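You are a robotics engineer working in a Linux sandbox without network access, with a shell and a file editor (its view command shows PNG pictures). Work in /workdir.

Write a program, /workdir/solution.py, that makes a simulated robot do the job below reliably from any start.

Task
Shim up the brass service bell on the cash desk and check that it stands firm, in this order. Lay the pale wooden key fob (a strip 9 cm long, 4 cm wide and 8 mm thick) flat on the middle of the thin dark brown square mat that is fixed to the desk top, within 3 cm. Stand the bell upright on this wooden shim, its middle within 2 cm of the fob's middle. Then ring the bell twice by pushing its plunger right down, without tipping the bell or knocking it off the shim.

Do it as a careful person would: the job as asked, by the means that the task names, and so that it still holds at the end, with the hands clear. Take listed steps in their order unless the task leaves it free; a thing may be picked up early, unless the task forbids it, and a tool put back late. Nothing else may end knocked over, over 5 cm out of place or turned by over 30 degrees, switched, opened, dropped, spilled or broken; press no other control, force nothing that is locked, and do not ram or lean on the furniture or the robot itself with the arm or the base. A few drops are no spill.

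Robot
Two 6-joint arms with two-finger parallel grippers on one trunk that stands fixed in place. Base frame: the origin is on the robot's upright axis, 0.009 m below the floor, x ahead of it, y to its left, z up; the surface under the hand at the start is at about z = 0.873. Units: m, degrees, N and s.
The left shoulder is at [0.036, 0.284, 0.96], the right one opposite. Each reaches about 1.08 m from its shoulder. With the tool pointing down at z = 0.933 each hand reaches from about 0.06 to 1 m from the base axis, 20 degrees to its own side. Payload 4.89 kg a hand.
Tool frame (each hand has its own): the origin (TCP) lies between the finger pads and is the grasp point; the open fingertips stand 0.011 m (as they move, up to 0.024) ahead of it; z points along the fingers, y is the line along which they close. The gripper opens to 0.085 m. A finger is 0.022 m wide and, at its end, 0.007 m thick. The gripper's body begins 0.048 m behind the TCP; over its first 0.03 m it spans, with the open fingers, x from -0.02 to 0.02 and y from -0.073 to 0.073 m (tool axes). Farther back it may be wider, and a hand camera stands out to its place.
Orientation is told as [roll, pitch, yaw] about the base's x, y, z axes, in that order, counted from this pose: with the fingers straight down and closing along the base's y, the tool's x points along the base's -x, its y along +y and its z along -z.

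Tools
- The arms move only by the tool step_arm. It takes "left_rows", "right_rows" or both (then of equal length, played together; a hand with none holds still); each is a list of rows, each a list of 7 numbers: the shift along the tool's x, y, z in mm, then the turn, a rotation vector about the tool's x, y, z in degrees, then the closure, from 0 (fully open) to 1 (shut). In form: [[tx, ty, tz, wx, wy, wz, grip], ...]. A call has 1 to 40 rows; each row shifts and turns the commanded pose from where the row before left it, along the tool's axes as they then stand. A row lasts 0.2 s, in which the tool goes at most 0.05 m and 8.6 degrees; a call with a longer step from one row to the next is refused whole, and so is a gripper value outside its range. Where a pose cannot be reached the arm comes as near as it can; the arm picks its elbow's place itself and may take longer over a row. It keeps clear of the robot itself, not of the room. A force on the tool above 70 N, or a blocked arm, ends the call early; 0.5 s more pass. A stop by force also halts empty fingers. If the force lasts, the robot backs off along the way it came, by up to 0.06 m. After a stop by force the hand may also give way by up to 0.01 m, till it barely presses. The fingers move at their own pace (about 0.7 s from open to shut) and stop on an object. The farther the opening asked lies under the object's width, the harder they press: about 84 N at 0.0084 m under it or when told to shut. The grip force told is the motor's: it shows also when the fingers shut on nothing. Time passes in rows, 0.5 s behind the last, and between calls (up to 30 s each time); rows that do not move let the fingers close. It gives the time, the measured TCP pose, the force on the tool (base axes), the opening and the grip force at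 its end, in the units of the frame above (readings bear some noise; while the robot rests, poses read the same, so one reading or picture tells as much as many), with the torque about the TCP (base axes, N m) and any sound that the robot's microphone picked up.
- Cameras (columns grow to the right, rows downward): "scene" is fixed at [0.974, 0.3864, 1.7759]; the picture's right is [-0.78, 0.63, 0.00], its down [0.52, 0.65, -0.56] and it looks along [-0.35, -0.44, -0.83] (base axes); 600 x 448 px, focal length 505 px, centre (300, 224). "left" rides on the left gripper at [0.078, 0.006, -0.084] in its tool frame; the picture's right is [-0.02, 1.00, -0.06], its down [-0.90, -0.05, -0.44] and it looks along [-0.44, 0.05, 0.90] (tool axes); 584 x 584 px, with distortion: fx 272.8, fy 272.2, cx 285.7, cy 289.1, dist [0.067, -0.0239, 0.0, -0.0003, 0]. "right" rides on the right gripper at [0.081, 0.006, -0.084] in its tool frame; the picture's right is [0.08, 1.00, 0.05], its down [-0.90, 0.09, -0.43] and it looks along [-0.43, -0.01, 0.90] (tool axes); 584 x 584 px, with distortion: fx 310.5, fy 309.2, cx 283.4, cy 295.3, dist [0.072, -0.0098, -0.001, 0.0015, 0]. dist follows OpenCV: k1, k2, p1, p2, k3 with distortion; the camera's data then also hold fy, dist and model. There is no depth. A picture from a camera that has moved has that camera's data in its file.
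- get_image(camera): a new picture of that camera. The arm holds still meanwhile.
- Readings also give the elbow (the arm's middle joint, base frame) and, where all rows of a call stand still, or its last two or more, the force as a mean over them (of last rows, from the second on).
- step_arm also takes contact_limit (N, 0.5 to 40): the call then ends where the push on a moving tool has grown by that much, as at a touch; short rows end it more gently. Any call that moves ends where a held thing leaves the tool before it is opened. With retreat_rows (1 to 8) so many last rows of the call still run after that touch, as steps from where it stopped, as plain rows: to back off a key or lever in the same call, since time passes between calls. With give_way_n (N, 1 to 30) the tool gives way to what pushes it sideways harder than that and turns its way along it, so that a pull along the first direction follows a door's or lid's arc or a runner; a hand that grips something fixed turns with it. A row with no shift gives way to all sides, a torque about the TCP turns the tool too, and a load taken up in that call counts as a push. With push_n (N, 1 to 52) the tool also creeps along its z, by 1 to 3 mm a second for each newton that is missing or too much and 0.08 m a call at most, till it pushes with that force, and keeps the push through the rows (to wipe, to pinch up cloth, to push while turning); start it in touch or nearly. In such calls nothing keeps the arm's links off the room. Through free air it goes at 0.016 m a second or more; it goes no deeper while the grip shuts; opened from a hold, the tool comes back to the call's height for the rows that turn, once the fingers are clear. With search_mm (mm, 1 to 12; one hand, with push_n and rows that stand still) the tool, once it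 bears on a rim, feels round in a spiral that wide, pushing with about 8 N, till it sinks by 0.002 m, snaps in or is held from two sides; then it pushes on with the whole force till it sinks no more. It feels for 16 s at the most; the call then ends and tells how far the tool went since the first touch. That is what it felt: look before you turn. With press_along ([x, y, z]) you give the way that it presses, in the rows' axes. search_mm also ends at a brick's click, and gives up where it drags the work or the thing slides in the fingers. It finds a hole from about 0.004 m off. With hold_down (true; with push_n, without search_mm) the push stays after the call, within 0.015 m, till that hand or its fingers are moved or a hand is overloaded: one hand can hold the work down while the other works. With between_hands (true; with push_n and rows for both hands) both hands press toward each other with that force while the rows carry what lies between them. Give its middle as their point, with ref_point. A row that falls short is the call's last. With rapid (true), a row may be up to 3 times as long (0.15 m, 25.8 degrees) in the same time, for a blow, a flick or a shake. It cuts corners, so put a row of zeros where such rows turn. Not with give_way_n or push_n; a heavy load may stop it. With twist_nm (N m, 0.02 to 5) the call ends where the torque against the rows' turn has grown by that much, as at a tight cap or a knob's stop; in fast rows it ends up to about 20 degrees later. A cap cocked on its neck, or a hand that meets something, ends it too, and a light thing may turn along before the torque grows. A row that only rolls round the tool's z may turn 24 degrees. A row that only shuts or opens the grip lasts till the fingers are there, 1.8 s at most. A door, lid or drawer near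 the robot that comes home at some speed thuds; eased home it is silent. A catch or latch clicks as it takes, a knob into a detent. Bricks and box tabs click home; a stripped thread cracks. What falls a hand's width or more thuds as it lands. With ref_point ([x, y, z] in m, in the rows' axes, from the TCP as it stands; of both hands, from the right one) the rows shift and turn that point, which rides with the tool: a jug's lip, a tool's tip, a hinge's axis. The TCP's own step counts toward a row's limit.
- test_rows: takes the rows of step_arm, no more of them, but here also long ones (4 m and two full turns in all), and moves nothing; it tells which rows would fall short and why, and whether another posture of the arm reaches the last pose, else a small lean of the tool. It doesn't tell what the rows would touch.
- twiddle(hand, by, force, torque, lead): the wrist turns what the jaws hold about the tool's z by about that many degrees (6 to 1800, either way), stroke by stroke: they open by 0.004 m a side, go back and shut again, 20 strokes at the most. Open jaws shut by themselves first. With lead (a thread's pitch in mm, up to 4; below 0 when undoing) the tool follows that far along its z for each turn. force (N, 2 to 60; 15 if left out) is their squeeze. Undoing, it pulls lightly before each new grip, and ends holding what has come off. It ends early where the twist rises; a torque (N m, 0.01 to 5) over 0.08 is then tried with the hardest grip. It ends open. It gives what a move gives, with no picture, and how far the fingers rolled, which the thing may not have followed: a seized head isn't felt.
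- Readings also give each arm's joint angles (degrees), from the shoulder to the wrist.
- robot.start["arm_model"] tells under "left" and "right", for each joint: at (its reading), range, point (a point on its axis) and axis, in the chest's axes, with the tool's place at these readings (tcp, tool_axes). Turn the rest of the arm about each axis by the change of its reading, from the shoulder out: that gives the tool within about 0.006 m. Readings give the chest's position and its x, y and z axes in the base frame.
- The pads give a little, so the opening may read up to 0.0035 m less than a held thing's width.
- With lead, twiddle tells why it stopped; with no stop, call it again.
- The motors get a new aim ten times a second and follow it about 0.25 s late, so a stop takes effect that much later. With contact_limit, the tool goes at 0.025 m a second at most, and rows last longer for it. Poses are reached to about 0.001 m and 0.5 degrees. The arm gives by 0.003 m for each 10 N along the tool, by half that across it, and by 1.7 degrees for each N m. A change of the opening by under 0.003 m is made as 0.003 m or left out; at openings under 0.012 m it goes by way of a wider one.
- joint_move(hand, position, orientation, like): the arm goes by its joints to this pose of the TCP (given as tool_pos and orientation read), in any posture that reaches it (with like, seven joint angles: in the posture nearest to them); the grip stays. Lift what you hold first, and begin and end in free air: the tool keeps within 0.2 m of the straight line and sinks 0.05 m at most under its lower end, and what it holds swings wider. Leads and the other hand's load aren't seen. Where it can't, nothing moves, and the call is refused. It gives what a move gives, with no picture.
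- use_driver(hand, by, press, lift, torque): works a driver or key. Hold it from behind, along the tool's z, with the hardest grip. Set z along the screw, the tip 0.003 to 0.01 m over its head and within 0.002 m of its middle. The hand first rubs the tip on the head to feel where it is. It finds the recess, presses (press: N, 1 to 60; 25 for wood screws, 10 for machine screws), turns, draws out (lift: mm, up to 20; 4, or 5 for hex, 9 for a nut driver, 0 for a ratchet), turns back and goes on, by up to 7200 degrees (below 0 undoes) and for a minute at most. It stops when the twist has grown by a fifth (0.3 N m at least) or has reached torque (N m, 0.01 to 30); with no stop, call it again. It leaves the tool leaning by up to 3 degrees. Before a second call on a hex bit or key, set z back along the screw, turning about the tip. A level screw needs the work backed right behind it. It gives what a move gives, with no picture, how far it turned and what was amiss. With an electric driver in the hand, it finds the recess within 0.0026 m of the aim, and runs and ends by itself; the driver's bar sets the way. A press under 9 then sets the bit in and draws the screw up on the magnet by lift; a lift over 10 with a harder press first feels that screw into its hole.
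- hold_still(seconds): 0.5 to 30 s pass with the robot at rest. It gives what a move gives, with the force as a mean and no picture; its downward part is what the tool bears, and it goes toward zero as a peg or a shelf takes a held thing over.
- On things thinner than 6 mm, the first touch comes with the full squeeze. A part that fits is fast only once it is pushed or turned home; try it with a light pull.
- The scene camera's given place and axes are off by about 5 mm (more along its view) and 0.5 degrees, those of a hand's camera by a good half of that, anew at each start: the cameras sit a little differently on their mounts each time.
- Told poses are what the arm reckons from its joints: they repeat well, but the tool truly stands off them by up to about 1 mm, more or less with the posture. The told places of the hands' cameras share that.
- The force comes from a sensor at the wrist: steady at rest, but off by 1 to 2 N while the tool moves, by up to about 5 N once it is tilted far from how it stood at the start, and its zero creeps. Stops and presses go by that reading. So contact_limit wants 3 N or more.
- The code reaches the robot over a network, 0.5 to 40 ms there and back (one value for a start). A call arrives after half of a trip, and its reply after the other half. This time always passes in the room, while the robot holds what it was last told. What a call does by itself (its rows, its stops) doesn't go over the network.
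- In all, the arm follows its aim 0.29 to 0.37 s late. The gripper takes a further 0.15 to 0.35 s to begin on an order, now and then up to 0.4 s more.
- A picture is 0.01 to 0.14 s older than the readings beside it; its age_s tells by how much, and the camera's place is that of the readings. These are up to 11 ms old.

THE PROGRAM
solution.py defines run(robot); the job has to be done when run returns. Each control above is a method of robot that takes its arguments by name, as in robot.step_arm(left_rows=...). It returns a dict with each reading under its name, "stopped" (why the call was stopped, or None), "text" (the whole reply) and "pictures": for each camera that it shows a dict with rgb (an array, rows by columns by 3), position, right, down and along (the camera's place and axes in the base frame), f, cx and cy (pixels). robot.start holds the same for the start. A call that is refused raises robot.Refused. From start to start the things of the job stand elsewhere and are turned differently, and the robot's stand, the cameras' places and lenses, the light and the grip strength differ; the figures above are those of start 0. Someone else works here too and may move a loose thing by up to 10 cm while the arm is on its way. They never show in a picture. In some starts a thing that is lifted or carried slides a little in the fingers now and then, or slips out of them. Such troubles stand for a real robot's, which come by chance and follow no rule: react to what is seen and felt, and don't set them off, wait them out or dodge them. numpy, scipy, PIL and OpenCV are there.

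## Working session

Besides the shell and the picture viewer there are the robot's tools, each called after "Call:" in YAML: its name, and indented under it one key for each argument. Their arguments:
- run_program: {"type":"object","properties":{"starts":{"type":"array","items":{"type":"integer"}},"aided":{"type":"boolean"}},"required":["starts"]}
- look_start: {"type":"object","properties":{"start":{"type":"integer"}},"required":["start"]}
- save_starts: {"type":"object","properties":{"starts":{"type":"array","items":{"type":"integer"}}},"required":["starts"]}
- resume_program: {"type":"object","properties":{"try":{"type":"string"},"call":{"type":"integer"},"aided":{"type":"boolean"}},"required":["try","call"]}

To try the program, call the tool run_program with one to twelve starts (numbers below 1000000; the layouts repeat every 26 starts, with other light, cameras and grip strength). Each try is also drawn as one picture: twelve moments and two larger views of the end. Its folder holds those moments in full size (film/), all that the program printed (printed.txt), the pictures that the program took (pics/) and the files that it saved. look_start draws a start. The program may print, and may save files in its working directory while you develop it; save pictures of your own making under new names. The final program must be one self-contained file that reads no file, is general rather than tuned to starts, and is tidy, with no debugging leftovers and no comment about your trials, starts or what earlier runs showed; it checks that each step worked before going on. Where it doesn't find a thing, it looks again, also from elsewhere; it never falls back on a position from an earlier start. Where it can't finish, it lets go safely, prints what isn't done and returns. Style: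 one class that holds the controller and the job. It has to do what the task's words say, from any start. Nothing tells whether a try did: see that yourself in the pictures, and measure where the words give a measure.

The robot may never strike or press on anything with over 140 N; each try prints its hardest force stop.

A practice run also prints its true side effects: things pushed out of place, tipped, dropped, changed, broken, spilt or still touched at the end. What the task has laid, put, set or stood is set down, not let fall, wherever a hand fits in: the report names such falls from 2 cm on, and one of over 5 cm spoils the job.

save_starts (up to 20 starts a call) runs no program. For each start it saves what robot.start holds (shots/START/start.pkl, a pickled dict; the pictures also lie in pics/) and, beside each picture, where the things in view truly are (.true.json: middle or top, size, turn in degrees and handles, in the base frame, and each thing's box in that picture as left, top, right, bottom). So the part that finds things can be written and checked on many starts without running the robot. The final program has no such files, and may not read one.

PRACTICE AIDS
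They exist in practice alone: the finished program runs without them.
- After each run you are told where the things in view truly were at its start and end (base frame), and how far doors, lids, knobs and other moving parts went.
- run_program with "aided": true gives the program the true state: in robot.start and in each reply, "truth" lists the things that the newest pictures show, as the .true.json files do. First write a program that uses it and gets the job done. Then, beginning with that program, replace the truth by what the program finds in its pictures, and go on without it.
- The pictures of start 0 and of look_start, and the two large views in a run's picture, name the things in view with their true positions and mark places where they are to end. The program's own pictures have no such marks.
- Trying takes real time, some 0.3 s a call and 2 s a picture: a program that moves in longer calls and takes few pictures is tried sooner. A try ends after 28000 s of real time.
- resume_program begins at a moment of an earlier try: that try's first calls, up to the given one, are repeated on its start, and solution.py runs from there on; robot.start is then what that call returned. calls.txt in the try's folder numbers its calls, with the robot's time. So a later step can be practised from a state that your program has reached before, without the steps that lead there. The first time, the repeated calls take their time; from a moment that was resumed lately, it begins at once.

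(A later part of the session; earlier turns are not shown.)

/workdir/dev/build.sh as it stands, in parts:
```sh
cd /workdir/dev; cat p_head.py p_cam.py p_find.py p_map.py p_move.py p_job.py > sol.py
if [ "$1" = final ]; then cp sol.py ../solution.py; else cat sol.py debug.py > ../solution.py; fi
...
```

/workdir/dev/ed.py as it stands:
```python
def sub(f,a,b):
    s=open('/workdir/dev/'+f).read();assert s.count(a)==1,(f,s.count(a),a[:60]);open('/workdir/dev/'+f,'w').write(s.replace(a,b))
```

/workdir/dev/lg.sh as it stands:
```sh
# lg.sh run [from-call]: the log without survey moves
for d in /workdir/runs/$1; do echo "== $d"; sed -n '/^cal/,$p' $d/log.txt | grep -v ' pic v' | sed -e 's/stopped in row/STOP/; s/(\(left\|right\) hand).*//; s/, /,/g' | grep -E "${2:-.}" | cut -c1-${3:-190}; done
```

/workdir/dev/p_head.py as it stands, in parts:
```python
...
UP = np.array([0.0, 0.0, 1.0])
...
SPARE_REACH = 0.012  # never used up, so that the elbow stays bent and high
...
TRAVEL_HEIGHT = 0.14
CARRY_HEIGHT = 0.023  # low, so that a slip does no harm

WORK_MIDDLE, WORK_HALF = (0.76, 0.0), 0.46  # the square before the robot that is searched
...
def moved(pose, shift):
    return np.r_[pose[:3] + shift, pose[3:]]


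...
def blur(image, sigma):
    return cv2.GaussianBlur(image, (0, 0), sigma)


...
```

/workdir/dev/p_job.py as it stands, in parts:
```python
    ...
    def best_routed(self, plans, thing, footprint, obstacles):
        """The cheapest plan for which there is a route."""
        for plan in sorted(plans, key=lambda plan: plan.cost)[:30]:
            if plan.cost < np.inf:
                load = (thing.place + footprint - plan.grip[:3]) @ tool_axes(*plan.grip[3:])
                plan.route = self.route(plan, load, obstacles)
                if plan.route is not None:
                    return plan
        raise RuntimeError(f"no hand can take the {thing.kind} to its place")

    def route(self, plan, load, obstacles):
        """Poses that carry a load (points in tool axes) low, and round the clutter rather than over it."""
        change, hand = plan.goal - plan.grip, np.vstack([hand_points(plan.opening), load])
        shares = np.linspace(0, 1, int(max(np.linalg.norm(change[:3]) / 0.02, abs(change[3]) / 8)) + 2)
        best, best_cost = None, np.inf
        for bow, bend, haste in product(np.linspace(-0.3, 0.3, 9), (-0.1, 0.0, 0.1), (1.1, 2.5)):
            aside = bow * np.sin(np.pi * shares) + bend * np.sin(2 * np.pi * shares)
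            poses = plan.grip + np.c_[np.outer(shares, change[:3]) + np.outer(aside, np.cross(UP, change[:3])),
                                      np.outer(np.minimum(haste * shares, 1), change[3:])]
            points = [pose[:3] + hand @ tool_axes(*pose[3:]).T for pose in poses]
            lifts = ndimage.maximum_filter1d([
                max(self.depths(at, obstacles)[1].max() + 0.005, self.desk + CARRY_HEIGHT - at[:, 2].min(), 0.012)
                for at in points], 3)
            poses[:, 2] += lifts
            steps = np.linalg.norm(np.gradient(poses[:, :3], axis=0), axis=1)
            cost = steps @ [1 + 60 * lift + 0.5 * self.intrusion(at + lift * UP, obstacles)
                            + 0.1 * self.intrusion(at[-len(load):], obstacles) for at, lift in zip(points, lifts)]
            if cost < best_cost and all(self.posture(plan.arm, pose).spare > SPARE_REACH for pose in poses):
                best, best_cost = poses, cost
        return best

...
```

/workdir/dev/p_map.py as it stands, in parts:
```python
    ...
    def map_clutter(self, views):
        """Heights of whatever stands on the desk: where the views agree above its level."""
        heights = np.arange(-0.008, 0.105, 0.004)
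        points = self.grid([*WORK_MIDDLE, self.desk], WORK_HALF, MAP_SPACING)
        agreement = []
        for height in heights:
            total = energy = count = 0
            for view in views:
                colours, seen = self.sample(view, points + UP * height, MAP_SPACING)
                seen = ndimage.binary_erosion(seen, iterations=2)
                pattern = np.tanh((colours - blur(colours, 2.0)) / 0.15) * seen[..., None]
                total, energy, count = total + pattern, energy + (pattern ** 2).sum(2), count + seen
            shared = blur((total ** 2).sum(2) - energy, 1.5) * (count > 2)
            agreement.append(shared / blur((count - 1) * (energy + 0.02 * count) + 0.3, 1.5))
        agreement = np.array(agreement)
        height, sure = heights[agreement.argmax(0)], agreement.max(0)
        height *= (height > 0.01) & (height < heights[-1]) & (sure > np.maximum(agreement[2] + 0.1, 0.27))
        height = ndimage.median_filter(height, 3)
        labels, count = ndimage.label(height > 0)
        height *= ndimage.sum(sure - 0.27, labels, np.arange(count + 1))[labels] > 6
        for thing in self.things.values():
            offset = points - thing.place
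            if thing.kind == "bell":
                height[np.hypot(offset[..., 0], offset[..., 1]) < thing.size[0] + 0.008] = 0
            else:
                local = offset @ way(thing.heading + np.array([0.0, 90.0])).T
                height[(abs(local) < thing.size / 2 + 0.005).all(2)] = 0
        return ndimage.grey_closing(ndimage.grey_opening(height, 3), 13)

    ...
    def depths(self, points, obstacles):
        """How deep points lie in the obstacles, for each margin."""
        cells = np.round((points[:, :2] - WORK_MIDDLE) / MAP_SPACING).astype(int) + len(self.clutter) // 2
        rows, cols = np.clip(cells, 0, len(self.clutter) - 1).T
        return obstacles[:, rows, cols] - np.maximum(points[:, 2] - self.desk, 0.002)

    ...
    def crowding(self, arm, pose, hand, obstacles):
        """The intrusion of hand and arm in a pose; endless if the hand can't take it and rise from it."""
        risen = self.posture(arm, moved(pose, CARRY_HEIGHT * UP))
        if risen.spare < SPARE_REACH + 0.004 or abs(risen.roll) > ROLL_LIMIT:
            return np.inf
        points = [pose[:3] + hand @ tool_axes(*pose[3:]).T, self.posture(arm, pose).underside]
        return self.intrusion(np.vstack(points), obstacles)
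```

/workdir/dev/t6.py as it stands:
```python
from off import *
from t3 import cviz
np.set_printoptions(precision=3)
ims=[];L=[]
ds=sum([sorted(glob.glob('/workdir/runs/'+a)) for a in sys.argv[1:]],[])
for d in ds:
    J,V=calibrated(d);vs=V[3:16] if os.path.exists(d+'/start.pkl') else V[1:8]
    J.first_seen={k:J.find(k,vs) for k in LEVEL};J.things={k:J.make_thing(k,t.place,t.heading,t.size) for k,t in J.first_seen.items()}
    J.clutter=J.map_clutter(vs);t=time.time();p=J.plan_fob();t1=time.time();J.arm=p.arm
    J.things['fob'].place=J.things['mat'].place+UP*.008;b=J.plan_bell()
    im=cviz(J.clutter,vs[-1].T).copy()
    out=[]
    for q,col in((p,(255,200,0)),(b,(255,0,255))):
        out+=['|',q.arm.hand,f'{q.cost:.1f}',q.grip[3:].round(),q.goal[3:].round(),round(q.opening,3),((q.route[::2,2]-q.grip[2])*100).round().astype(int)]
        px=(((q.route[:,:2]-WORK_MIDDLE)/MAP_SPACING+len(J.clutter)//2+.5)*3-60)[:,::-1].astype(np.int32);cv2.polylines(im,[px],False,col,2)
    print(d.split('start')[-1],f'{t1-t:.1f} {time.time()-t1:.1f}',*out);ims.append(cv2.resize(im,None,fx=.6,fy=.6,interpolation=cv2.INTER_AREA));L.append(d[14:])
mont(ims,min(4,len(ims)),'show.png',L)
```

View /workdir/dev/show.png

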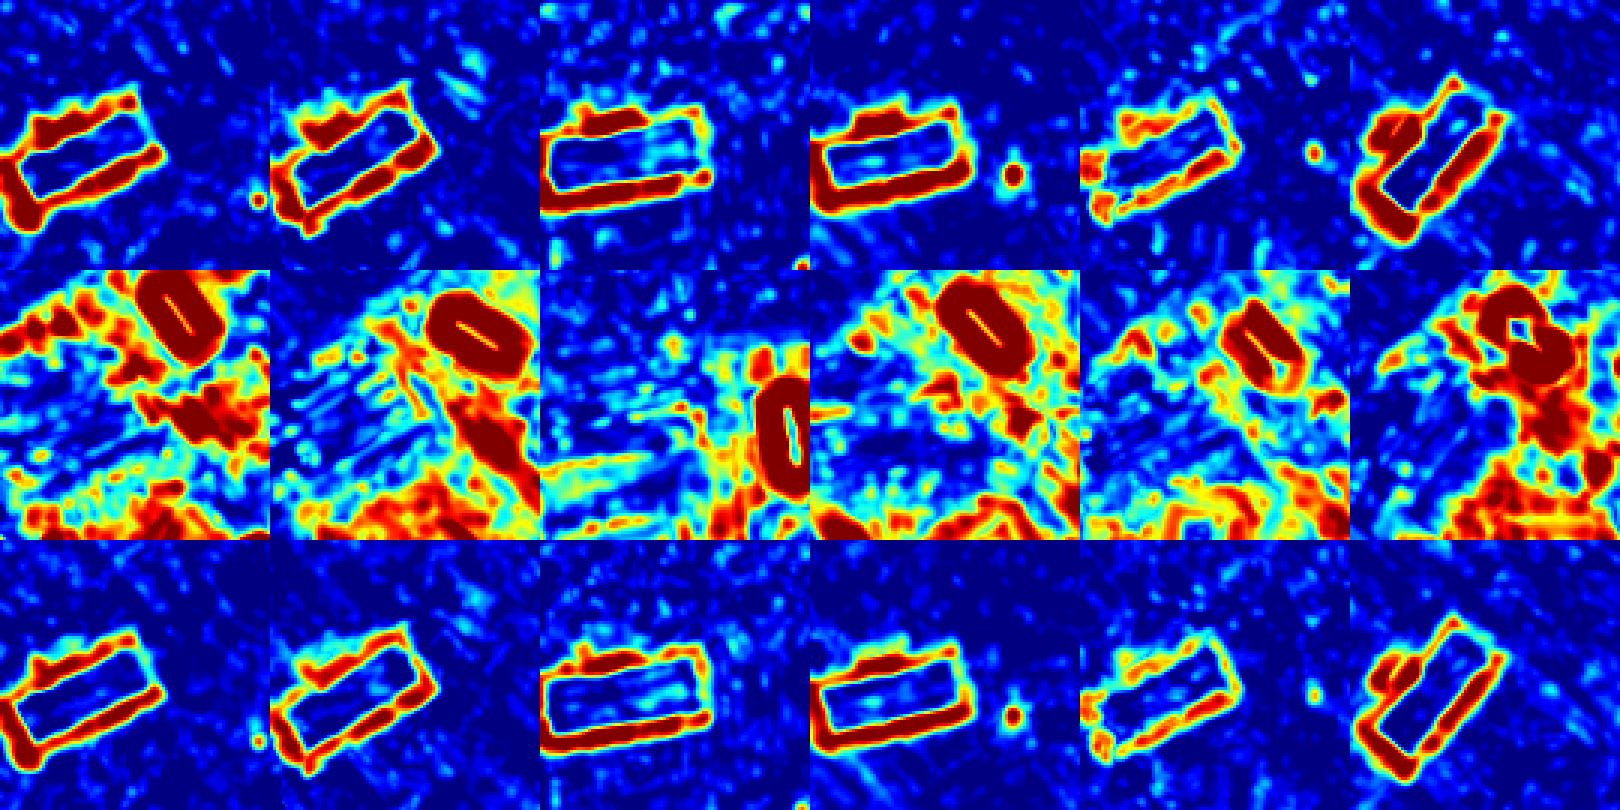

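```bash
cd /workdir/dev; python3 - <<'E'
from ed import sub
sub('p_map.py','np.tanh((colours - blur(colours, 2.0)) / 0.15)','np.tanh((colours - blur(colours, 1.2)) / 0.05)')
sub('p_map.py','0.02 * count','0.05 * count')
sub('p_map.py','''        height, sure = heights[agreement.argmax(0)], agreement.max(0)
        height *= (height > 0.01) & (height < heights[-1]) & (sure > np.maximum(agreement[2] + 0.1, 0.27))
''','''        needed = np.maximum(agreement.max(0), np.maximum(agreement[2] + 0.1, 0.25))
        # The desk shows through clear things, so a strong peak high up counts even if it isn't the best.
        needed = np.where(heights[:, None, None] > 0.035, np.minimum(needed, 0.33), needed)
        agreement *= (agreement >= needed) & (agreement == ndimage.maximum_filter1d(agreement, 9, axis=0))
        height, sure = (heights[:, None, None] * (agreement > 0))[:-1].max(0), agreement.max(0)
        height *= height > 0.01
''')
sub('p_map.py','sure - 0.27, labels, np.arange(count + 1))[labels] > 6','sure - 0.25, labels, np.arange(count + 1))[labels] > 4')
sub('p_map.py','''        return ndimage.grey_closing(ndimage.grey_opening(height, 3), 13)''','''        disc = cv2.getStructuringElement(cv2.MORPH_ELLIPSE, (13, 13))
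        return ndimage.grey_closing(ndimage.grey_opening(height, 2), footprint=disc)''')
sub('p_head.py','''CARRY_HEIGHT = 0.023  # low, so that a slip does no harm
''','''CARRY_HEIGHT = {"fob": 0.042, "bell": 0.025}  # low, so that a slip does no harm
LOW_CLUTTER = 0.016  # what is lower than this may be missing from the map
''')
sub('p_map.py','moved(pose, CARRY_HEIGHT * UP)','moved(pose, CARRY_HEIGHT["bell"] * UP)')
sub('p_job.py','self.route(plan, load, obstacles)','self.route(plan, load, CARRY_HEIGHT[thing.kind], obstacles)')
sub('p_job.py','def route(self, plan, load, obstacles)','def route(self, plan, load, height, obstacles)')
sub('p_job.py','''            lifts = ndimage.maximum_filter1d([
                max(self.depths(at, obstacles)[1].max() + 0.005, self.desk + CARRY_HEIGHT - at[:, 2].min(), 0.012)
                for at in points], 3)
''','''            depths = [max(self.depths(at, obstacles)[1].max() - LOW_CLUTTER, self.desk - at[:, 2].min())
                      for at in points]
            lifts = np.maximum(ndimage.maximum_filter1d(depths, 3) + height, 0.015)
''')
sub('p_job.py','.spare > SPARE_REACH for pose in poses','.spare > SPARE_REACH / 2 for pose in poses')
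E
python3 t6.py '008*'; sh lg.sh 008_start8 . 150 | sed -n '6,36p'
```

```text
0 0.8 0.3 | right 2.7 [36. 30.] [39. 27.] 0.058 [4 6 6 6 6 6 6 6 6 6 6 5 5] | right 4.9 [39. 30.] [39. 30.] 0.085 [10 11 11  9]
12 0.7 0.3 | left 1.6 [-122.   30.] [-35.  27.] 0.059 [4 9 9 5 5 5 4 5 6 4 4 4 4] | left 0.1 [-35.  27.] [-35.  27.] 0.085 [2 3 3 3 3]
13 0.7 0.2 | right 24.7 [191.  24.] [25. 45.] 0.063 [ 6 10 10  7  6  6  6  6  6  6  6  6  6  6] | right 21.9 [73. 48.] [25. 48.] 0.085 [3 3 3 3 3]
15 0.8 0.4 | left 6.3 [-137.    0.] [-27.  24.] 0.06 [5 6 6 6 7 8 9 9 9 9 7 7 7] | left 3.5 [-183.   24.] [-27.  24.] 0.085 [2 3 3 3 3 3 3 3 3 3 3]
3 0.8 0.3 | right 19.8 [42.  0.] [38. 30.] 0.048 [12 12 12 10  6  6  7  7  7  7  7  7] | right 0.8 [38. 33.] [38. 33.] 0.085 [2 3 3 3]
8 0.8 0.3 | left 9.8 [-136.    6.] [-30.  24.] 0.049 [ 9  9  9 10 10 10 10 11  9  9  6  6  6] | left 3.2 [-126.   27.] [-30.  27.] 0.085 [3 3 3 3 3 3 3]
plan fob left cost 6.4 grip [-136.    6.] goal [-30.  24.] open 0.059 lift [69 73 74 27 31 31 31 33 34 35 36 37 37]
  c29 t71.5 l n20 [0.611,-0.1762,1.0119] [-136.    6.] F [-1.4,1.5,-0.1] w 0.0851 0.0 q [43.1,80.0] ('f',[0.619,-0.171,0.874],0) ('b',[0.815,0.029,0.8
confirm fob [ 0.6172 -0.1716  0.8792] 44 [83.9 36.4] s1.00 n1 [0.45 0.12 0.01 0.03] err [-1.8 -0.6  1.2]
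  c31 t73.0 l n2 [0.611,-0.1762,1.012] [-136.    6.] F [-1.7,1.4,0.0] w 0.0582 0.0 q [43.1,80.0] ('f',[0.619,-0.171,0.874],0) ('b',[0.815,0.029,0.891]
  c32 t77.5 l n11 [0.6107,-0.1774,0.9176] [-136.    6.] F [-1.2,1.1,-0.2] w 0.0582 0.1 q [53.6,80.1] ('f',[0.619,-0.171,0.874],0) ('b',[0.815,0.029,0.
confirm fob [ 0.617  -0.1719  0.8792] 44 [84.5 36.9] s1.00 n1 [0.46 0.11 0.03 0.04] err [-2.  -0.9  1.2]
  c34 t79.8 l n19 [0.6114,-0.1776,0.9057] [-136.    6.] F [-1.4,2.3,0.8] w 0.0582 0.1 q [54.5,80.1] ('f',[0.619,-0.171,0.874],0) ('b',[0.815,0.029,0.8
!! Trouble: the fingers did not get down beside the fob.
  c35 t81.6 l n6 [0.6111,-0.177,1.0114] [-136.    6.] F [-1.0,0.2,0.0] w 0.0582 0.0 q [43.0,80.0] ('f',[0.619,-0.171,0.874],0) ('b',[0.815,0.029,0.891
  c36 t83.2 l n2 [0.6114,-0.1771,1.0112] [-136.    6.] F [-0.8,1.1,0.2] w 0.0851 0.1 q [42.9,80.5] ('f',[0.619,-0.171,0.874],0) ('b',[0.815,0.029,0.89
  c37 t86.4 l n13 [0.5793,-0.0574,1.0208] [-72.  33.] F [-0.1,2.0,1.6] w 0.0851 0.1 q [98.4,136.9] ('f',[0.619,-0.171,0.874],0) ('b',[0.815,0.029,0.89
  c39 t87.6 l n3 [0.6042,-0.1337,1.0206] [-72.  33.] F [0.1,1.3,0.7] w 0.0851 0.0 q [86.0,142.1] ('f',[0.619,-0.171,0.874],0) ('b',[0.815,0.029,0.891]
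find fob [ 0.6174 -0.1709  0.8758] 44 [84.  36.4] s1.00 n2 [0.44 0.27 0.01 0.02] err [-1.6  0.1 -2.2]
plan fob left cost 9.5 grip [-136.   30.] goal [-30.  27.] open 0.048 lift [69 73 73 25 30 30 30 27 24 24 25 25 25]
  c41 t92.5 l n12 [0.6175,-0.1696,1.011] [-136.   30.] F [-1.9,1.7,-0.9] w 0.0851 0.0 q [42.6,70.3] ('f',[0.619,-0.171,0.874],0) ('b',[0.815,0.029,0.8
confirm fob [ 0.6178 -0.1703  0.8792] 44 [83.6 36. ] s1.00 n1 [0.49 0.2  0.01 0.02] err [-1.2  0.7  1.2]
  c43 t94.1 l n2 [0.6175,-0.1687,1.0108] [-136.   30.] F [-1.9,2.7,-1.3] w 0.0483 0.1 q [42.8,70.3] ('f',[0.619,-0.171,0.874],0) ('b',[0.815,0.029,0.8
  c44 t98.6 l n11 [0.6179,-0.1691,0.92] [-136.   30.] F [-2.6,1.4,-0.4] w 0.0483 0.1 q [52.4,70.3] ('f',[0.619,-0.171,0.874],0) ('b',[0.815,0.029,0.89
confirm fob [ 0.618  -0.171   0.8792] 44 [83.2 36.8] s1.00 n1 [0.45 0.26 0.01 0.04] err [-1.   0.   1.2]
  c46 t100.3 l n18 [0.6184,-0.1697,0.9134] [-136.   30.] F [-2.6,2.9,-0.1] w 0.0483 0.0 q [52.7,70.3] ('f',[0.619,-0.171,0.874],0) ('b',[0.815,0.029,0
!! Trouble: the fingers did not get down beside the fob.
  c47 t101.9 l n5 [0.6182,-0.1694,1.0118] [-136.   30.] F [-2.0,1.9,-1.6] w 0.0483 0.0 q [42.4,70.3] ('f',[0.619,-0.171,0.874],0) ('b',[0.815,0.029,0.
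  c48 t103.5 l n2 [0.6182,-0.1695,1.0115] [-136.   30.] F [-2.0,2.3,-1.7] w 0.0851 0.0 q [42.4,70.3] ('f',[0.619,-0.171,0.874],0) ('b',[0.815,0.029,0.
  c49 t106.5 l n12 [0.5793,-0.0573,1.0213] [-72.  33.] F [1.0,2.3,1.3] w 0.0851 0.0 q [98.4,137.3] ('f',[0.619,-0.171,0.874],0) ('b',[0.815,0.029,0.89
  c51 t107.7 l n3 [0.605,-0.1334,1.021] [-72.  33.] F [-0.1,1.4,1.2] w 0.0851 0.0 q [85.9,142.5] ('f',[0.619,-0.171,0.874],0) ('b',[0.815,0.029,0.891]
find fob [ 0.6174 -0.171   0.8749] 44 [84.2 36.6] s1.00 n2 [0.45 0.28 0.02 0.02] err [-1.6 -0.  -3.1]
plan fob left cost 11.1 grip [-136.   48.] goal [-30.  30.] open 0.048 lift [62 73 73 34 43 51 51 36 38 39 41 41]
  c53 t112.7 l n12 [0.632,-0.1552,1.0116] [-136.   48.] F [-3.5,3.0,-0.9] w 0.0851 0.1 q [38.7,59.1] ('f',[0.619,-0.171,0.874],0) ('b',[0.815,0.029,0.
confirm fob [ 0.6182 -0.1701  0.8792] 44 [83.5 35.4] s1.00 n1 [0.43 0.2  0.02 0.02] err [-0.8  0.9  1.2]
  c55 t114.3 l n2 [0.6328,-0.1545,1.0114] [-136.   48.] F [-2.8,3.5,-1.2] w 0.0483 0.0 q [38.8,58.9] ('f',[0.619,-0.171,0.874],0) ('b',[0.815,0.029,0.
  c56 t118.8 l n11 [0.6344,-0.1545,0.9186] [-136.   48.] F [-3.0,3.3,-0.1] w 0.0483 0.1 q [47.9,58.9] ('f',[0.619,-0.171,0.874],0) ('b',[0.815,0.029,0
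```

View /workdir/dev/show.png

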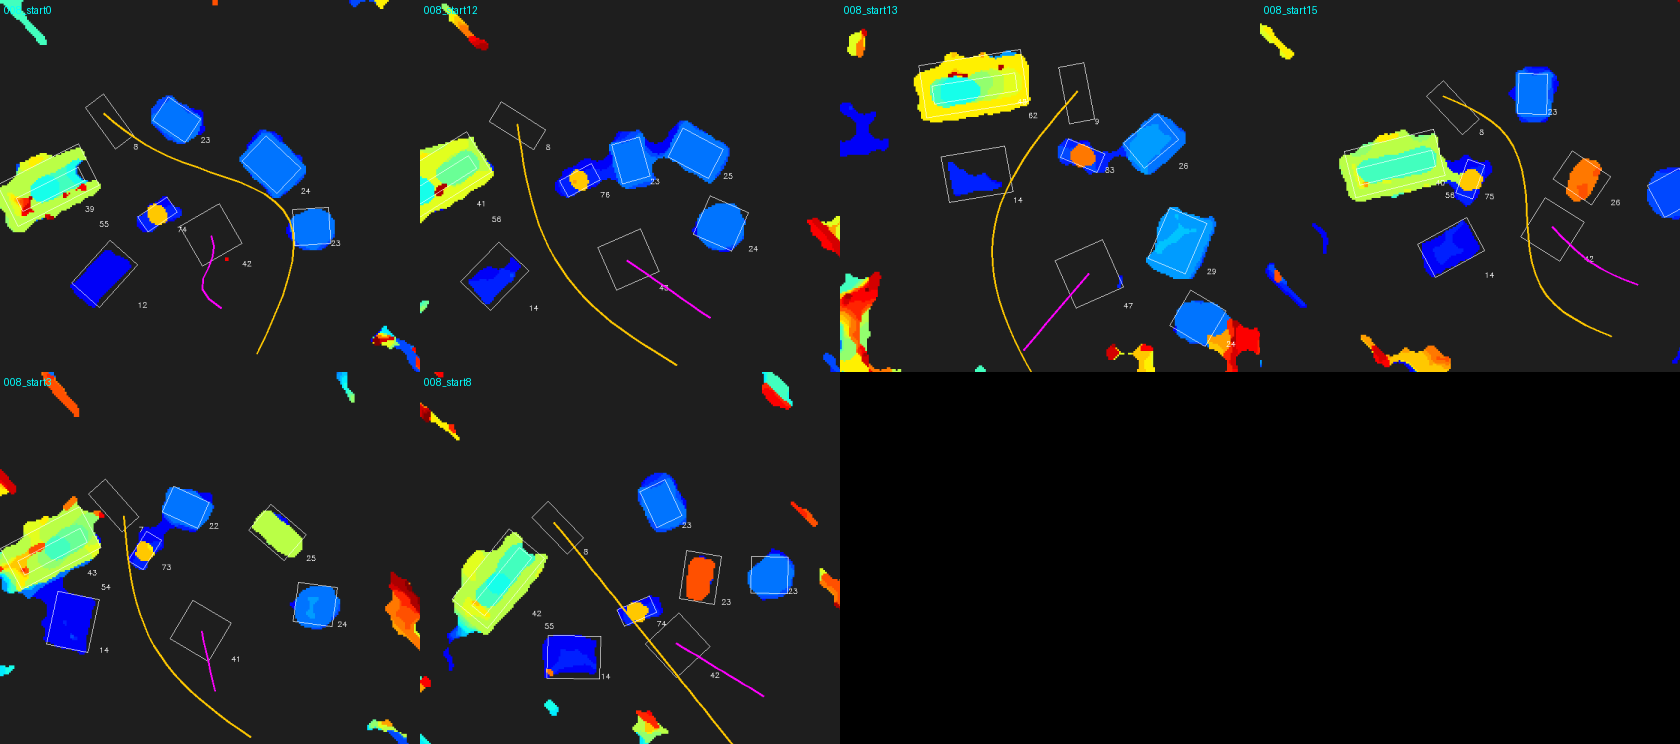

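```bash
cd /workdir/dev; ls; wc -l p_*.py; cat build.sh; cat p_head.py p_cam.py
```

```text
bak1
base.py
bells.png
build.sh
debug.py
e1.py
e2.py
e3.py
ed.py
kin.py
kin_part.py
lg.sh
m0.png
m12.png
m6.png
mont.py
mv.py
off.py
p_cam.py
p_find.py
p_head.py
p_job.py
p_map.py
p_move.py
show.png
show.py
sol.py
t1.py
t10.py
t2.py
t3.py
t4.py
t5.py
t6.py
t7.py
t8.py
t9.py
  125 p_cam.py
  209 p_find.py
  135 p_head.py
  366 p_job.py
   66 p_map.py
  150 p_move.py
 1051 total
cd /workdir/dev; cat p_head.py p_cam.py p_find.py p_map.py p_move.py p_job.py > sol.py
if [ "$1" = final ]; then cp sol.py ../solution.py; else cat sol.py debug.py > ../solution.py; fi
python3 -m py_compile ../solution.py; rm -rf ../__pycache__
"""Lay the key fob on the mat, stand the service bell on it and ring the bell twice.

The mat lies beyond the reach of a hand that points straight down, so the hand
works leaning outward with its camera on top. A pose is [x, y, z, heading, lean]:
the TCP, the compass direction in which the fingers lean, and by how much.
Lengths are in metres, angles in degrees and forces in newtons.
"""
from itertools import combinations, product
from types import SimpleNamespace

import cv2
import numpy as np
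from scipy import ndimage
from scipy.optimize import least_squares
from scipy.spatial.transform import Rotation

UP = np.array([0.0, 0.0, 1.0])
SIDE = {"left": 1, "right": -1}
JAW_OPEN = 0.085
FINGER_HALF_WIDTH = 0.011
ARM_GIVE = 0.00065  # of the outstretched arm, for each newton of downward push
ROLL_LIMIT = 171.0
SPARE_REACH = 0.012  # never used up, so that the elbow stays bent and high
BALL_UNDERSIDE = np.array([(x, y, 0.4 * (x * x + y * y) - 1)
                           for x, y in product(np.linspace(-0.8, 0.8, 6), repeat=2)])
TRAVEL_HEIGHT = 0.14
CARRY_HEIGHT = {"fob": 0.042, "bell": 0.025}  # low, so that a slip does no harm
LOW_CLUTTER = 0.016  # what is lower than this may be missing from the map

WORK_MIDDLE, WORK_HALF = (0.76, 0.0), 0.46  # the square before the robot that is searched
MAP_SPACING = 0.003
# Margins around the clutter: how wide, how high, and what it costs to enter them.
MARGINS = ((0.0, 0.0, 6.0), (0.012, 0.01, 1.4), (0.024, 0.018, 0.3))
# The left hand's x, y, heading and lean for waiting and for looking; mirrored for the right.
PARK = (0.32, 0.6, -150.0, 0.0)
LOOKOUTS = ((0.58, 0.3, -95.0, 30.0), (0.5, 0.1, -55.0, 30.0), (0.54, -0.15, -62.0, 30.0),
            (0.69, -0.1, -80.0, 32.0), (0.72, 0.12, -30.0, 45.0))
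# How far the scene, left and right cameras may sit off their told poses (metres and radians).
MOUNT_PLAY = np.outer([1.0, 0.6, 0.6], [0.005, 0.005, 0.008, 0.009, 0.009, 0.009])
PRINT_HEIGHT = 0.001  # most marks on the desk are on cards and labels

MAT_THICKNESS = 0.002
FOB_THICKNESS = 0.008
SLAB_SIZES = {"mat": np.outer(np.arange(0.142, 0.18, 0.006), [1, 1]),
              "fob": np.outer([0.92, 0.99, 1.06], [0.09, 0.04])}
LEVEL = {"mat": MAT_THICKNESS, "fob": FOB_THICKNESS, "bell": 0.0}
BELL_RADII = (0.0365, 0.0395, 0.0425)
# The bell in units of its radius: (radius, height) along its profile, and its plunger's top.
BELL_PROFILE = np.array([(1.0, 0.0), (1.0, 0.13), (0.94, 0.33), (0.87, 0.52), (0.76, 0.71),
                         (0.62, 0.86), (0.45, 0.98), (0.22, 1.07)])
PLUNGER_TOP = 1.36
PLUNGER_TRAVEL = 0.003

FOB_TOLERANCE = 0.024
BELL_TOLERANCE = 0.011
RING_FORCE, RING_FORCE_LIMIT = 12.0, 52.0
RINGS = 2
MAX_MISHAPS = 24


def way(heading):
    """Level unit vector(s) of a heading."""
    angle = np.radians(heading)
    return np.stack([np.cos(angle), np.sin(angle), np.zeros_like(angle)], -1)


def apart(a, b):
    """Level distance between two places."""
    return np.hypot(a[0] - b[0], a[1] - b[1])


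def moved(pose, shift):
    return np.r_[pose[:3] + shift, pose[3:]]


def tool_axes(heading, lean):
    """The tool's x, y and z axes as columns."""
    cos, sin = np.cos(np.radians(lean)), np.sin(np.radians(lean))
    ahead = way(heading)
    return np.stack([cos * ahead + sin * UP, way(heading - 90.0), sin * ahead - cos * UP], 1)


def fingertip(width):
    """How far the fingertips stand ahead of the TCP; they swing forward as they shut."""
    return np.sqrt(0.06 ** 2 - (width / 2 - 0.005) ** 2) - 0.0356


def tip_pose(point, heading, lean, width):
    """The pose that puts the lowest edge of the leaning fingertips at a point."""
    tip = tool_axes(heading, lean) @ [-FINGER_HALF_WIDTH, 0.0, fingertip(width)]
    return np.r_[point - tip, heading, lean]


def hand_boxes(width):
    """Boxes (low corner, high corner) in tool axes that enclose fingers, links and body."""
    jaw, tip = width / 2, fingertip(width)
    half = [(0.011, jaw, jaw + 0.009, tip - 0.02, tip),
            (0.011, jaw, jaw + 0.016, tip - 0.045, tip - 0.02),
            (0.015, max(jaw - 0.004, 0.0), jaw + 0.031, tip - 0.07, tip - 0.045),
            (0.02, 0.0, 0.073, -0.1, -0.058),
            (0.044, 0.0, 0.046, -0.18, -0.078)]
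    boxes = [((-x, y0, z0), (x, y1, z1)) for x, y0, y1, z0, z1 in half]
    boxes += [((-x, -y1, z0), (x, -y0, z1)) for x, y0, y1, z0, z1 in half]
    return np.array(boxes)


def hand_points(width):
    """Points in tool axes that fill the hand."""
    return np.concatenate([
        list(product(*(np.linspace(a, b, int((b - a) / 0.014) + 2) for a, b in zip(low, high))))
        for low, high in hand_boxes(width)])


def blur(image, sigma):
    return cv2.GaussianBlur(image, (0, 0), sigma)


class BellShimmer:
    """Sees the desk, drives the arms and does the job. A step that fails raises RuntimeError."""

    def __init__(self, robot):
        self.robot = robot
        self.reading = robot.start
        self.arms = {hand: self.measure_arm(hand) for hand in SIDE}
        self.arm = self.arms["left"]  # the one at work
        self.lookout_height = min(arm.pose[2] for arm in self.arms.values())
        self.mounts = {camera: np.zeros(6) for camera in ("scene", "left", "right")}
        self.desk = None
        self.overview = []
        self.clutter = None
        self.first_seen, self.things = {}, {}
        self.held = None
        self.bad_grips = []
        self.fob_laid = self.bell_stood = False
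        self.rings = 0

    # ------------------------------------------------------------------ cameras

    def make_view(self, camera, picture):
        """A picture in log colours, with its camera and the pixels that the hand leaves free."""
        view = SimpleNamespace(
            camera=camera, place=np.array(picture["position"], float),
            axes=np.array([picture[k] for k in ("right", "down", "along")], float).T,
            focal=(picture["f"], picture.get("fy", picture["f"])),
            centre=(picture["cx"], picture["cy"]), dist=picture.get("dist", np.zeros(5)),
            image=np.log(np.asarray(picture["rgb"], np.float32) + 12))
        view.free = np.zeros(view.image.shape[:2], np.uint8)
        view.free[2:-2, 2:-2] = 1
        if camera in SIDE:
            place, axes = self.measured(camera)
            for low, high in hand_boxes(self.reading[camera + "_width"]):
                corners = np.array(list(product(*zip(low - 0.002, high + 0.002))))
                pixels = self.project(view, place + corners @ axes.T)
                cv2.fillConvexPoly(view.free, cv2.convexHull(pixels.astype(np.int32)), 0)
        return view

    def look(self, camera=None):
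        camera = camera or self.arm.hand
        return self.make_view(camera, self.robot.get_image(camera=camera)["pictures"][camera])

    def eye(self, view):
        """The camera's place and axes, corrected for how it sits on its mount."""
        mount = self.mounts[view.camera]
        return view.place + view.axes @ mount[:3], view.axes @ cv2.Rodrigues(mount[3:])[0]

    def project(self, view, points):
        place, axes = self.eye(view)
        local = (points - place) @ axes
        depth = np.maximum(local[..., 2], 0.005)
        x, y = local[..., 0] / depth, local[..., 1] / depth
        k1, k2, p1, p2, k3 = view.dist
        r2 = np.minimum(x * x + y * y, 3.0)
        gain = 1 + r2 * (k1 + r2 * (k2 + r2 * k3)) + np.clip(2 * (p1 * y + p2 * x), -0.1, 0.1)
        pixels = np.stack([x * gain + p2 * r2, y * gain + p1 * r2], -1) * view.focal + view.centre
        return np.clip(pixels, -8000, 8000).astype(np.float32)

    def sample(self, view, points, spacing=0.0):
        """Colours at a 2-D array of points that lie `spacing` apart, and which are in sight."""
        pixels = self.project(view, points)
        stride = spacing * view.focal[0] / abs(view.place[2] - points[0, 0, 2])
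        image = blur(view.image, 0.4 * stride) if stride > 1 else view.image
        return (cv2.remap(image, pixels, None, cv2.INTER_LINEAR, borderMode=cv2.BORDER_REPLICATE),
                cv2.remap(view.free, pixels, None, cv2.INTER_NEAREST) > 0)

    @staticmethod
    def grid(middle, half, spacing):
        """A level square of points around a middle; rows run along x, columns along y."""
        steps = np.arange(-round(half / spacing), round(half / spacing) + 1) * spacing
        x, y = np.meshgrid(steps, steps, indexing="ij")
        return np.stack([x, y, np.zeros_like(x)], -1) + middle

    def texture(self, view, points, spacing):
        """The fine pattern that a view shows on a grid, and where it is in sight."""
        colours, seen = self.sample(view, points, spacing)
        grey = colours.mean(2)
        return blur(grey, 0.7) - blur(grey, 2.5), ndimage.binary_erosion(seen, iterations=2)

    def find_desk(self, views, heights):
        """The height at which the views' patterns agree best."""
        scores = []
        for height in heights:
            points = self.grid([*WORK_MIDDLE, height], WORK_HALF, 0.005)
            patterns = [np.tanh(pattern / 0.08) * seen
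                        for pattern, seen in (self.texture(v, points, 0.005) for v in views)]
            scores.append((sum(patterns) ** 2).sum() / sum((p ** 2).sum() for p in patterns))
        return heights[int(np.argmax(scores))]

    def calibrate(self, views):
        """Refine the camera mounts and the desk's height from marks that are seen twice."""
        spacing, half, slack = 0.00125, 12, 12
        points = self.grid([*WORK_MIDDLE, self.desk], WORK_HALF, spacing)
        flats = [self.texture(view, points, spacing) for view in views]
        whole = [ndimage.minimum_filter(seen, 2 * half + 1) for _, seen in flats]
        inner = np.zeros(points.shape[:2], bool)
        inner[half + slack:-half - slack, half + slack:-half - slack] = True
        pairs = []
        for i, j in combinations(range(len(views)), 2):
            shared = (whole[i] & whole[j] & inner).astype(np.uint8)
            marks = cv2.goodFeaturesToTrack(flats[i][0], 80, 0.002, 12, mask=shared, blockSize=7)
            spots = []
            for col, row in [] if marks is None else marks[:, 0].astype(int):
                patch, field = (flats[k][0][row - r:row + r + 1, col - r:col + r + 1]
                                for k, r in ((i, half), (j, half + slack)))
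                shift = self.match(patch, field)
                if shift is not None:
                    spots.append([points[row, col], points[row, col] + [*shift * spacing, 0]])
            if spots:
                pairs.append([(views[k], (seen - self.eye(views[k])[0]) @ self.eye(views[k])[1])
                              for k, seen in zip((i, j), np.swapaxes(spots, 0, 1))])

        def misses(values, noise):
            self.mounts = dict(zip(self.mounts, values[1:].reshape(3, 6) * MOUNT_PLAY))
            self.desk = points[0, 0, 2] + 0.01 * values[0]
            errors = [values]
            for pair in pairs:
                hits = []
                for view, rays in pair:
                    place, axes = self.eye(view)
                    rays = rays @ axes.T
                    hits.append(place + rays * (self.desk + PRINT_HEIGHT - place[2]) / rays[:, 2:])
                gaps = (hits[0] - hits[1])[:, :2] / noise
                size = (gaps ** 2).sum(1, keepdims=True)
                errors.append((gaps / np.sqrt(1 + size / 4)).ravel())
            return np.concatenate(errors)

        values = np.r_[0.0, (np.array(list(self.mounts.values())) / MOUNT_PLAY).ravel()]
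        for noise in (0.004, 0.0015, 0.0006, 0.0004):
            values = least_squares(misses, values, args=(noise,), max_nfev=25).x
        misses(values, 1.0)

    @staticmethod
    def match(patch, field):
        """Where a patch lies in a field, in cells from its middle; None if it isn't there."""
        fit = cv2.matchTemplate(field, patch, cv2.TM_CCOEFF_NORMED)
        row, col = np.unravel_index(fit.argmax(), fit.shape)
        if fit.max() < 0.75 or min(row, col) == 0 or max(row, col) == len(fit) - 1:
            return None
        fine = [(a - c) / (2 * (a - 2 * b + c) - 1e-9)
                for a, b, c in (fit[row - 1:row + 2, col], fit[row, col - 1:col + 2])]
        return np.array([row, col]) + fine - len(fit) // 2
```

```bash
cd /workdir/dev; cat p_find.py
```

```text
    # ------------------------------------------------------------------ finding things

    @staticmethod
    def make_thing(kind, place, heading, size, slant=(0.0, 0.0)):
        """A slab by the middle of its top, length and width; the bell by its foot and radius."""
        return SimpleNamespace(kind=kind, place=np.array(place, float), heading=heading,
                               size=np.array(size, float), slant=np.array(slant, float))

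    def slopes(self, view, points, spacing):
        """Colour gradients along x and y on a grid (zero where hidden), and what is in sight."""
        colours, seen = self.sample(view, points, spacing)
        seen = ndimage.binary_erosion(seen, iterations=2)
        return np.stack(np.gradient(blur(colours, 1.0), axis=(0, 1))) * seen[..., None], seen

    @staticmethod
    def peaks(score, count):
        cells = np.argwhere((score == ndimage.maximum_filter(score, 11)) & (score > 0))
        return sorted(map(tuple, cells), key=lambda cell: -score[cell])[:count]

    def guess_slabs(self, kind, views, middle, half):
        """Places where four straight edges enclose a rectangle the size of the mat or the fob."""
        spacing = 0.002
        points = self.grid(middle, half + 0.08, spacing)
        sizes = SLAB_SIZES[kind]
        slopes, seen = zip(*(self.slopes(view, points, spacing) for view in views))
        slope = sum(slopes) / np.maximum(sum(seen), 0.6 * len(views))[..., None].astype(np.float32)
        count = len(points)
        best, shape = np.zeros((count, count)), np.zeros((count, count, 3))

        def edge_strength(along, length):
            """Edges with the slab to their left and to their right; the likelier shading counts more."""
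            reach = int(0.4 * length / spacing)
            line = np.zeros((2 * reach + 1, 2 * reach + 1), np.float32)
            cells = np.round(reach + np.outer(np.linspace(-reach, reach, 200), along[:2])).astype(int)
            np.add.at(line, tuple(cells.T), 1 / 200)
            leftward = cv2.filter2D(slope[1] * along[0] - slope[0] * along[1], -1, line)
            strength = np.tanh(np.linalg.norm(leftward, axis=2) / 0.07)
            shading = np.tanh(leftward[..., 0] / 0.02) * (0.4 if kind == "fob" else -0.4)
            return strength * (1 + shading), strength * (1 - shading)

        def shifted(image, offset):
            move = np.float32([[1, 0, -offset[1] / spacing], [0, 1, -offset[0] / spacing]])
            return cv2.warpAffine(image, move, (count, count))

        for heading in np.arange(0.0, 90, 3) if kind == "mat" else np.arange(0.0, 180, 6):
            along, across = way(heading).astype(np.float32), way(heading + 90).astype(np.float32)
            sides, ends = edge_strength(along, sizes[0, 0]), edge_strength(across, sizes[0, 1])
            for length, width in sizes:
                score = (shifted(sides[0], -across * width / 2) * shifted(sides[1], across * width / 2)
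                         * shifted(ends[0], along * length / 2) * shifted(ends[1], -along * length / 2))
                shape[score > best] = heading, length, width
                best = np.maximum(best, score)
        busy = blur(np.linalg.norm(slope, axis=(0, 3)), 0.15 * sizes[0, 1] / spacing)
        return [self.make_thing(kind, points[cell], shape[cell][0], shape[cell][1:])
                for cell in self.peaks(best / (busy + 0.02), 16)]

    def guess_bells(self, views, middle, half):
        """Places where edges run round the outline that a bell would have in each view."""
        spacing = 0.002
        points = self.grid(middle, half + 0.08, spacing)
        places = points[::2, ::2].astype(np.float32)
        votes, voters = np.zeros((2, len(BELL_RADII), *places.shape[:2]))
        for view in views:
            slope, seen = self.slopes(view, points, spacing)
            offset = places - self.eye(view)[0]
            for normal in way(np.arange(0.0, 360, 15)).astype(np.float32):
                square = np.linalg.norm(slope[0] * normal[0] + slope[1] * normal[1], axis=2)
                askew = np.linalg.norm(slope[0] * normal[1] - slope[1] * normal[0], axis=2)
                edge = np.dstack([np.maximum(square - 2 * askew, 0) / (square + 0.05), seen])
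                for k, radius in enumerate(BELL_RADII):
                    reach = self.bell_shadow(radius, offset @ normal, -offset[0, 0, 2]).max(0)
                    cells = (places + reach[..., None] * normal - points[0, 0]) / spacing
                    found = cv2.remap(edge, cells[..., 1::-1].astype(np.float32), None, cv2.INTER_LINEAR)
                    votes[k] += found[..., 0]
                    voters[k] += found[..., 1]
        score = votes / (voters + 10)
        return [self.make_thing("bell", places[cell], 0.0, [BELL_RADII[score.argmax(0)[cell]]])
                for cell in self.peaks(score.max(0), 6)]

    @staticmethod
    def bell_shadow(radius, aside, height):
        """For each ring of the bell, how far from its axis it hides the desk from an eye."""
        return np.array([(aside + r) * height / (height - z) - aside for r, z in BELL_PROFILE * radius])

    def outline(self, thing, view):
        """Points on a thing's outline as a view would show it, and their outward normals."""
        if thing.kind == "bell":
            normals = way(np.arange(0.0, 360, 7.5))
            offset = thing.place - self.eye(view)[0]
            ring = self.bell_shadow(thing.size[0], normals @ offset, -offset[2]).argmax(0)
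            radius, height = (BELL_PROFILE[ring] * thing.size[0]).T
            return thing.place + normals * radius[:, None] + UP * height[:, None], normals
        side = np.repeat(np.arange(4), 12)
        normals = way(thing.heading + 90.0 * side)
        out = thing.size[side % 2] / 2
        aside = np.tile(np.linspace(-0.41, 0.41, 12), 4) * thing.size[1 - side % 2]
        offsets = normals * out[:, None] + np.cross(UP, normals) * aside[:, None]
        offsets[:, 2] = offsets[:, :2] @ thing.slant
        return thing.place + offsets, normals

    def edges(self, thing, view, reach):
        """Planes through the eye that touch the edges found within `reach` of the outline.

        Their normals are scaled so that distances from them come out in pixels.
        """
        points, normals = self.outline(thing, view)
        eye = self.eye(view)[0]
        pixel = np.linalg.norm(thing.place - eye) / view.focal[0]
        reach = max(reach, 2.5 * pixel)
        offsets = np.arange(-reach - 2 * pixel, reach + 2 * pixel, pixel / 4)
        tangents = np.cross(UP, normals)
        rays = points[:, None] + normals[:, None] * offsets[:, None]
        strips = [self.sample(view, rays + tangents[:, None] * pixel * k) for k in (-2, -1, 0, 1, 2)]
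        colours, seen = np.mean([s[0] for s in strips], 0), strips[2][1].all(1)
        steep = np.linalg.norm(ndimage.gaussian_filter1d(colours, 3, axis=1, order=1), axis=2) * 4
        crests = steep * (steep == ndimage.maximum_filter1d(steep, 5, axis=1)) * (abs(offsets) < reach)
        best = np.arange(len(points)), (crests * np.exp(-(offsets / reach) ** 2)).argmax(1)
        planes = np.cross(rays[best] - eye, tangents)
        planes /= np.linalg.norm(planes, axis=1, keepdims=True) * max(pixel, 0.0007)
        return SimpleNamespace(view=view, eye=eye, planes=planes, seen=seen,
                               found=seen & (crests[best] > 0.015))

    def fit(self, guess, views, reach=0.006, free_height=False):
        """Fit a thing's outline to the edges in the views; its support is the share that fits."""
        def varied(values):
            return self.make_thing(
                guess.kind, guess.place + values[:3] * [1e-3, 1e-3, 2e-3 * free_height],
                guess.heading + values[3], guess.size + values[6:] * 1e-3,
                guess.slant + values[4:6] * 0.01 * free_height)

        def gaps(thing, edges):
            return ((self.outline(thing, edges.view)[0] - edges.eye) * edges.planes).sum(1)

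        def misses(values):
            thing = varied(values)
            return np.concatenate([0.05 * values] + [gaps(thing, e)[e.found] for e in sightings])

        values = np.zeros(6 + len(guess.size))
        for share in (1.0, 0.6, 0.4):
            sightings = [self.edges(varied(values), view, reach * share) for view in views]
            sightings = [e for e in sightings if e.seen.mean() > 0.4]
            values = least_squares(misses, values, loss="cauchy", f_scale=0.7, max_nfev=12).x.clip(-15, 15)
        thing = varied(values)
        shares = [(e.found & (abs(gaps(thing, e)) < 1)).sum() / e.seen.sum() for e in sightings]
        thing.views = [e.view for e, share in zip(sightings, shares) if share > 0.55]
        thing.support = np.mean(sorted(shares)[len(shares) // 3:]) if shares else 0.0
        return thing

    def traits(self, thing, view):
        """How much lighter and warmer than the desk a thing looks, how two-toned and patterned."""
        points, normals = self.outline(thing, view)
        middle = points.mean(0)
        rings = middle + (points - middle) * np.linspace(0.04, 0.85, 20)[:, None, None]
        outside = points + normals * np.linspace(0.007, 0.016, 4)[:, None, None]
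        face, core, border, around, desk = (
            np.median(colours[seen] if seen.any() else colours[0], 0)
            for colours, seen in (self.sample(view, part) for part in (
                rings, rings[:11], rings[13:], outside, self.grid(thing.place, 0.15, 0.01))))
        colours, seen = self.sample(view, rings)
        ripple = abs(colours[4:] - 2 * colours[2:-2] + colours[:-4]).mean(2) * (seen[4:] & seen[:-4])
        return ((face - around)[:2].mean(), (face - desk) @ [1, 0, -1],
                np.linalg.norm(core - border), np.percentile(ripple, 96))

    def is_likely(self, thing):
        """Whether a fitted outline has the size and the looks of its kind."""
        if not thing.views or thing.support < 0.6:
            return False
        light, warmth, two_tone, pattern = np.median([self.traits(thing, v) for v in thing.views], 0)
        flaw = {"mat": two_tone, "fob": pattern, "bell": 0.0}[thing.kind]
        thing.merit = thing.support ** 2 * (len(thing.views) + 1) / (flaw + 0.05)
        if thing.kind == "bell":
            return 0.034 < thing.size[0] < 0.046 and warmth > -0.3 and light < 0.4 and pattern > 0.15
        length, width = thing.size
        if thing.kind == "mat":
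            return (0.135 < length < 0.185 and abs(length - width) < 0.008 and thing.support > 0.8
                    and light < 0.02 and two_tone < 0.08)
        return (0.075 < length < 0.104 and 0.031 < width < 0.047 and light > -0.1
                and abs(warmth) < 0.5 and two_tone < 0.22 and pattern < 0.13)

    def is_another(self, thing):
        """Whether a match is a look-alike: of another size, or lying there since the survey."""
        first = self.first_seen.get(thing.kind)
        if first is None or apart(first.place, thing.place) < 0.02:
            return False
        if abs(thing.size / first.size - 1).max() > 0.12:
            return True
        before = self.fit(thing, self.overview, reach=0.003)
        return before.support > 0.8 and apart(before.place, thing.place) < 0.004

    def find(self, kind, views, middle=WORK_MIDDLE, half=WORK_HALF, rests=(0.0,)):
        """The best match near a place, resting at one of these heights over the desk, or None."""
        for rest in rests:
            level = [*middle[:2], self.desk + LEVEL[kind] + rest]
            guesses = (self.guess_bells(views, level, half) if kind == "bell"
                       else self.guess_slabs(kind, views, level, half))
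            fits = [self.fit(guess, views, free_height=len(rests) > 1) for guess in guesses]
            likely = [thing for thing in fits if self.is_likely(thing) and not self.is_another(thing)]
            if likely:
                return max(likely, key=lambda thing: thing.merit)
        return None

    def confirm(self, thing, view):
        """The thing as one view shows it at or close by its known place, or None."""
        seen = self.fit(thing, [view], reach=0.005)
        if seen.support > 0.68 and abs(seen.size - thing.size).max() < 0.004:
            return seen
        rest = thing.place[2] - self.desk - LEVEL[thing.kind]
        return self.find(thing.kind, [view], thing.place, 0.03, [rest])
```

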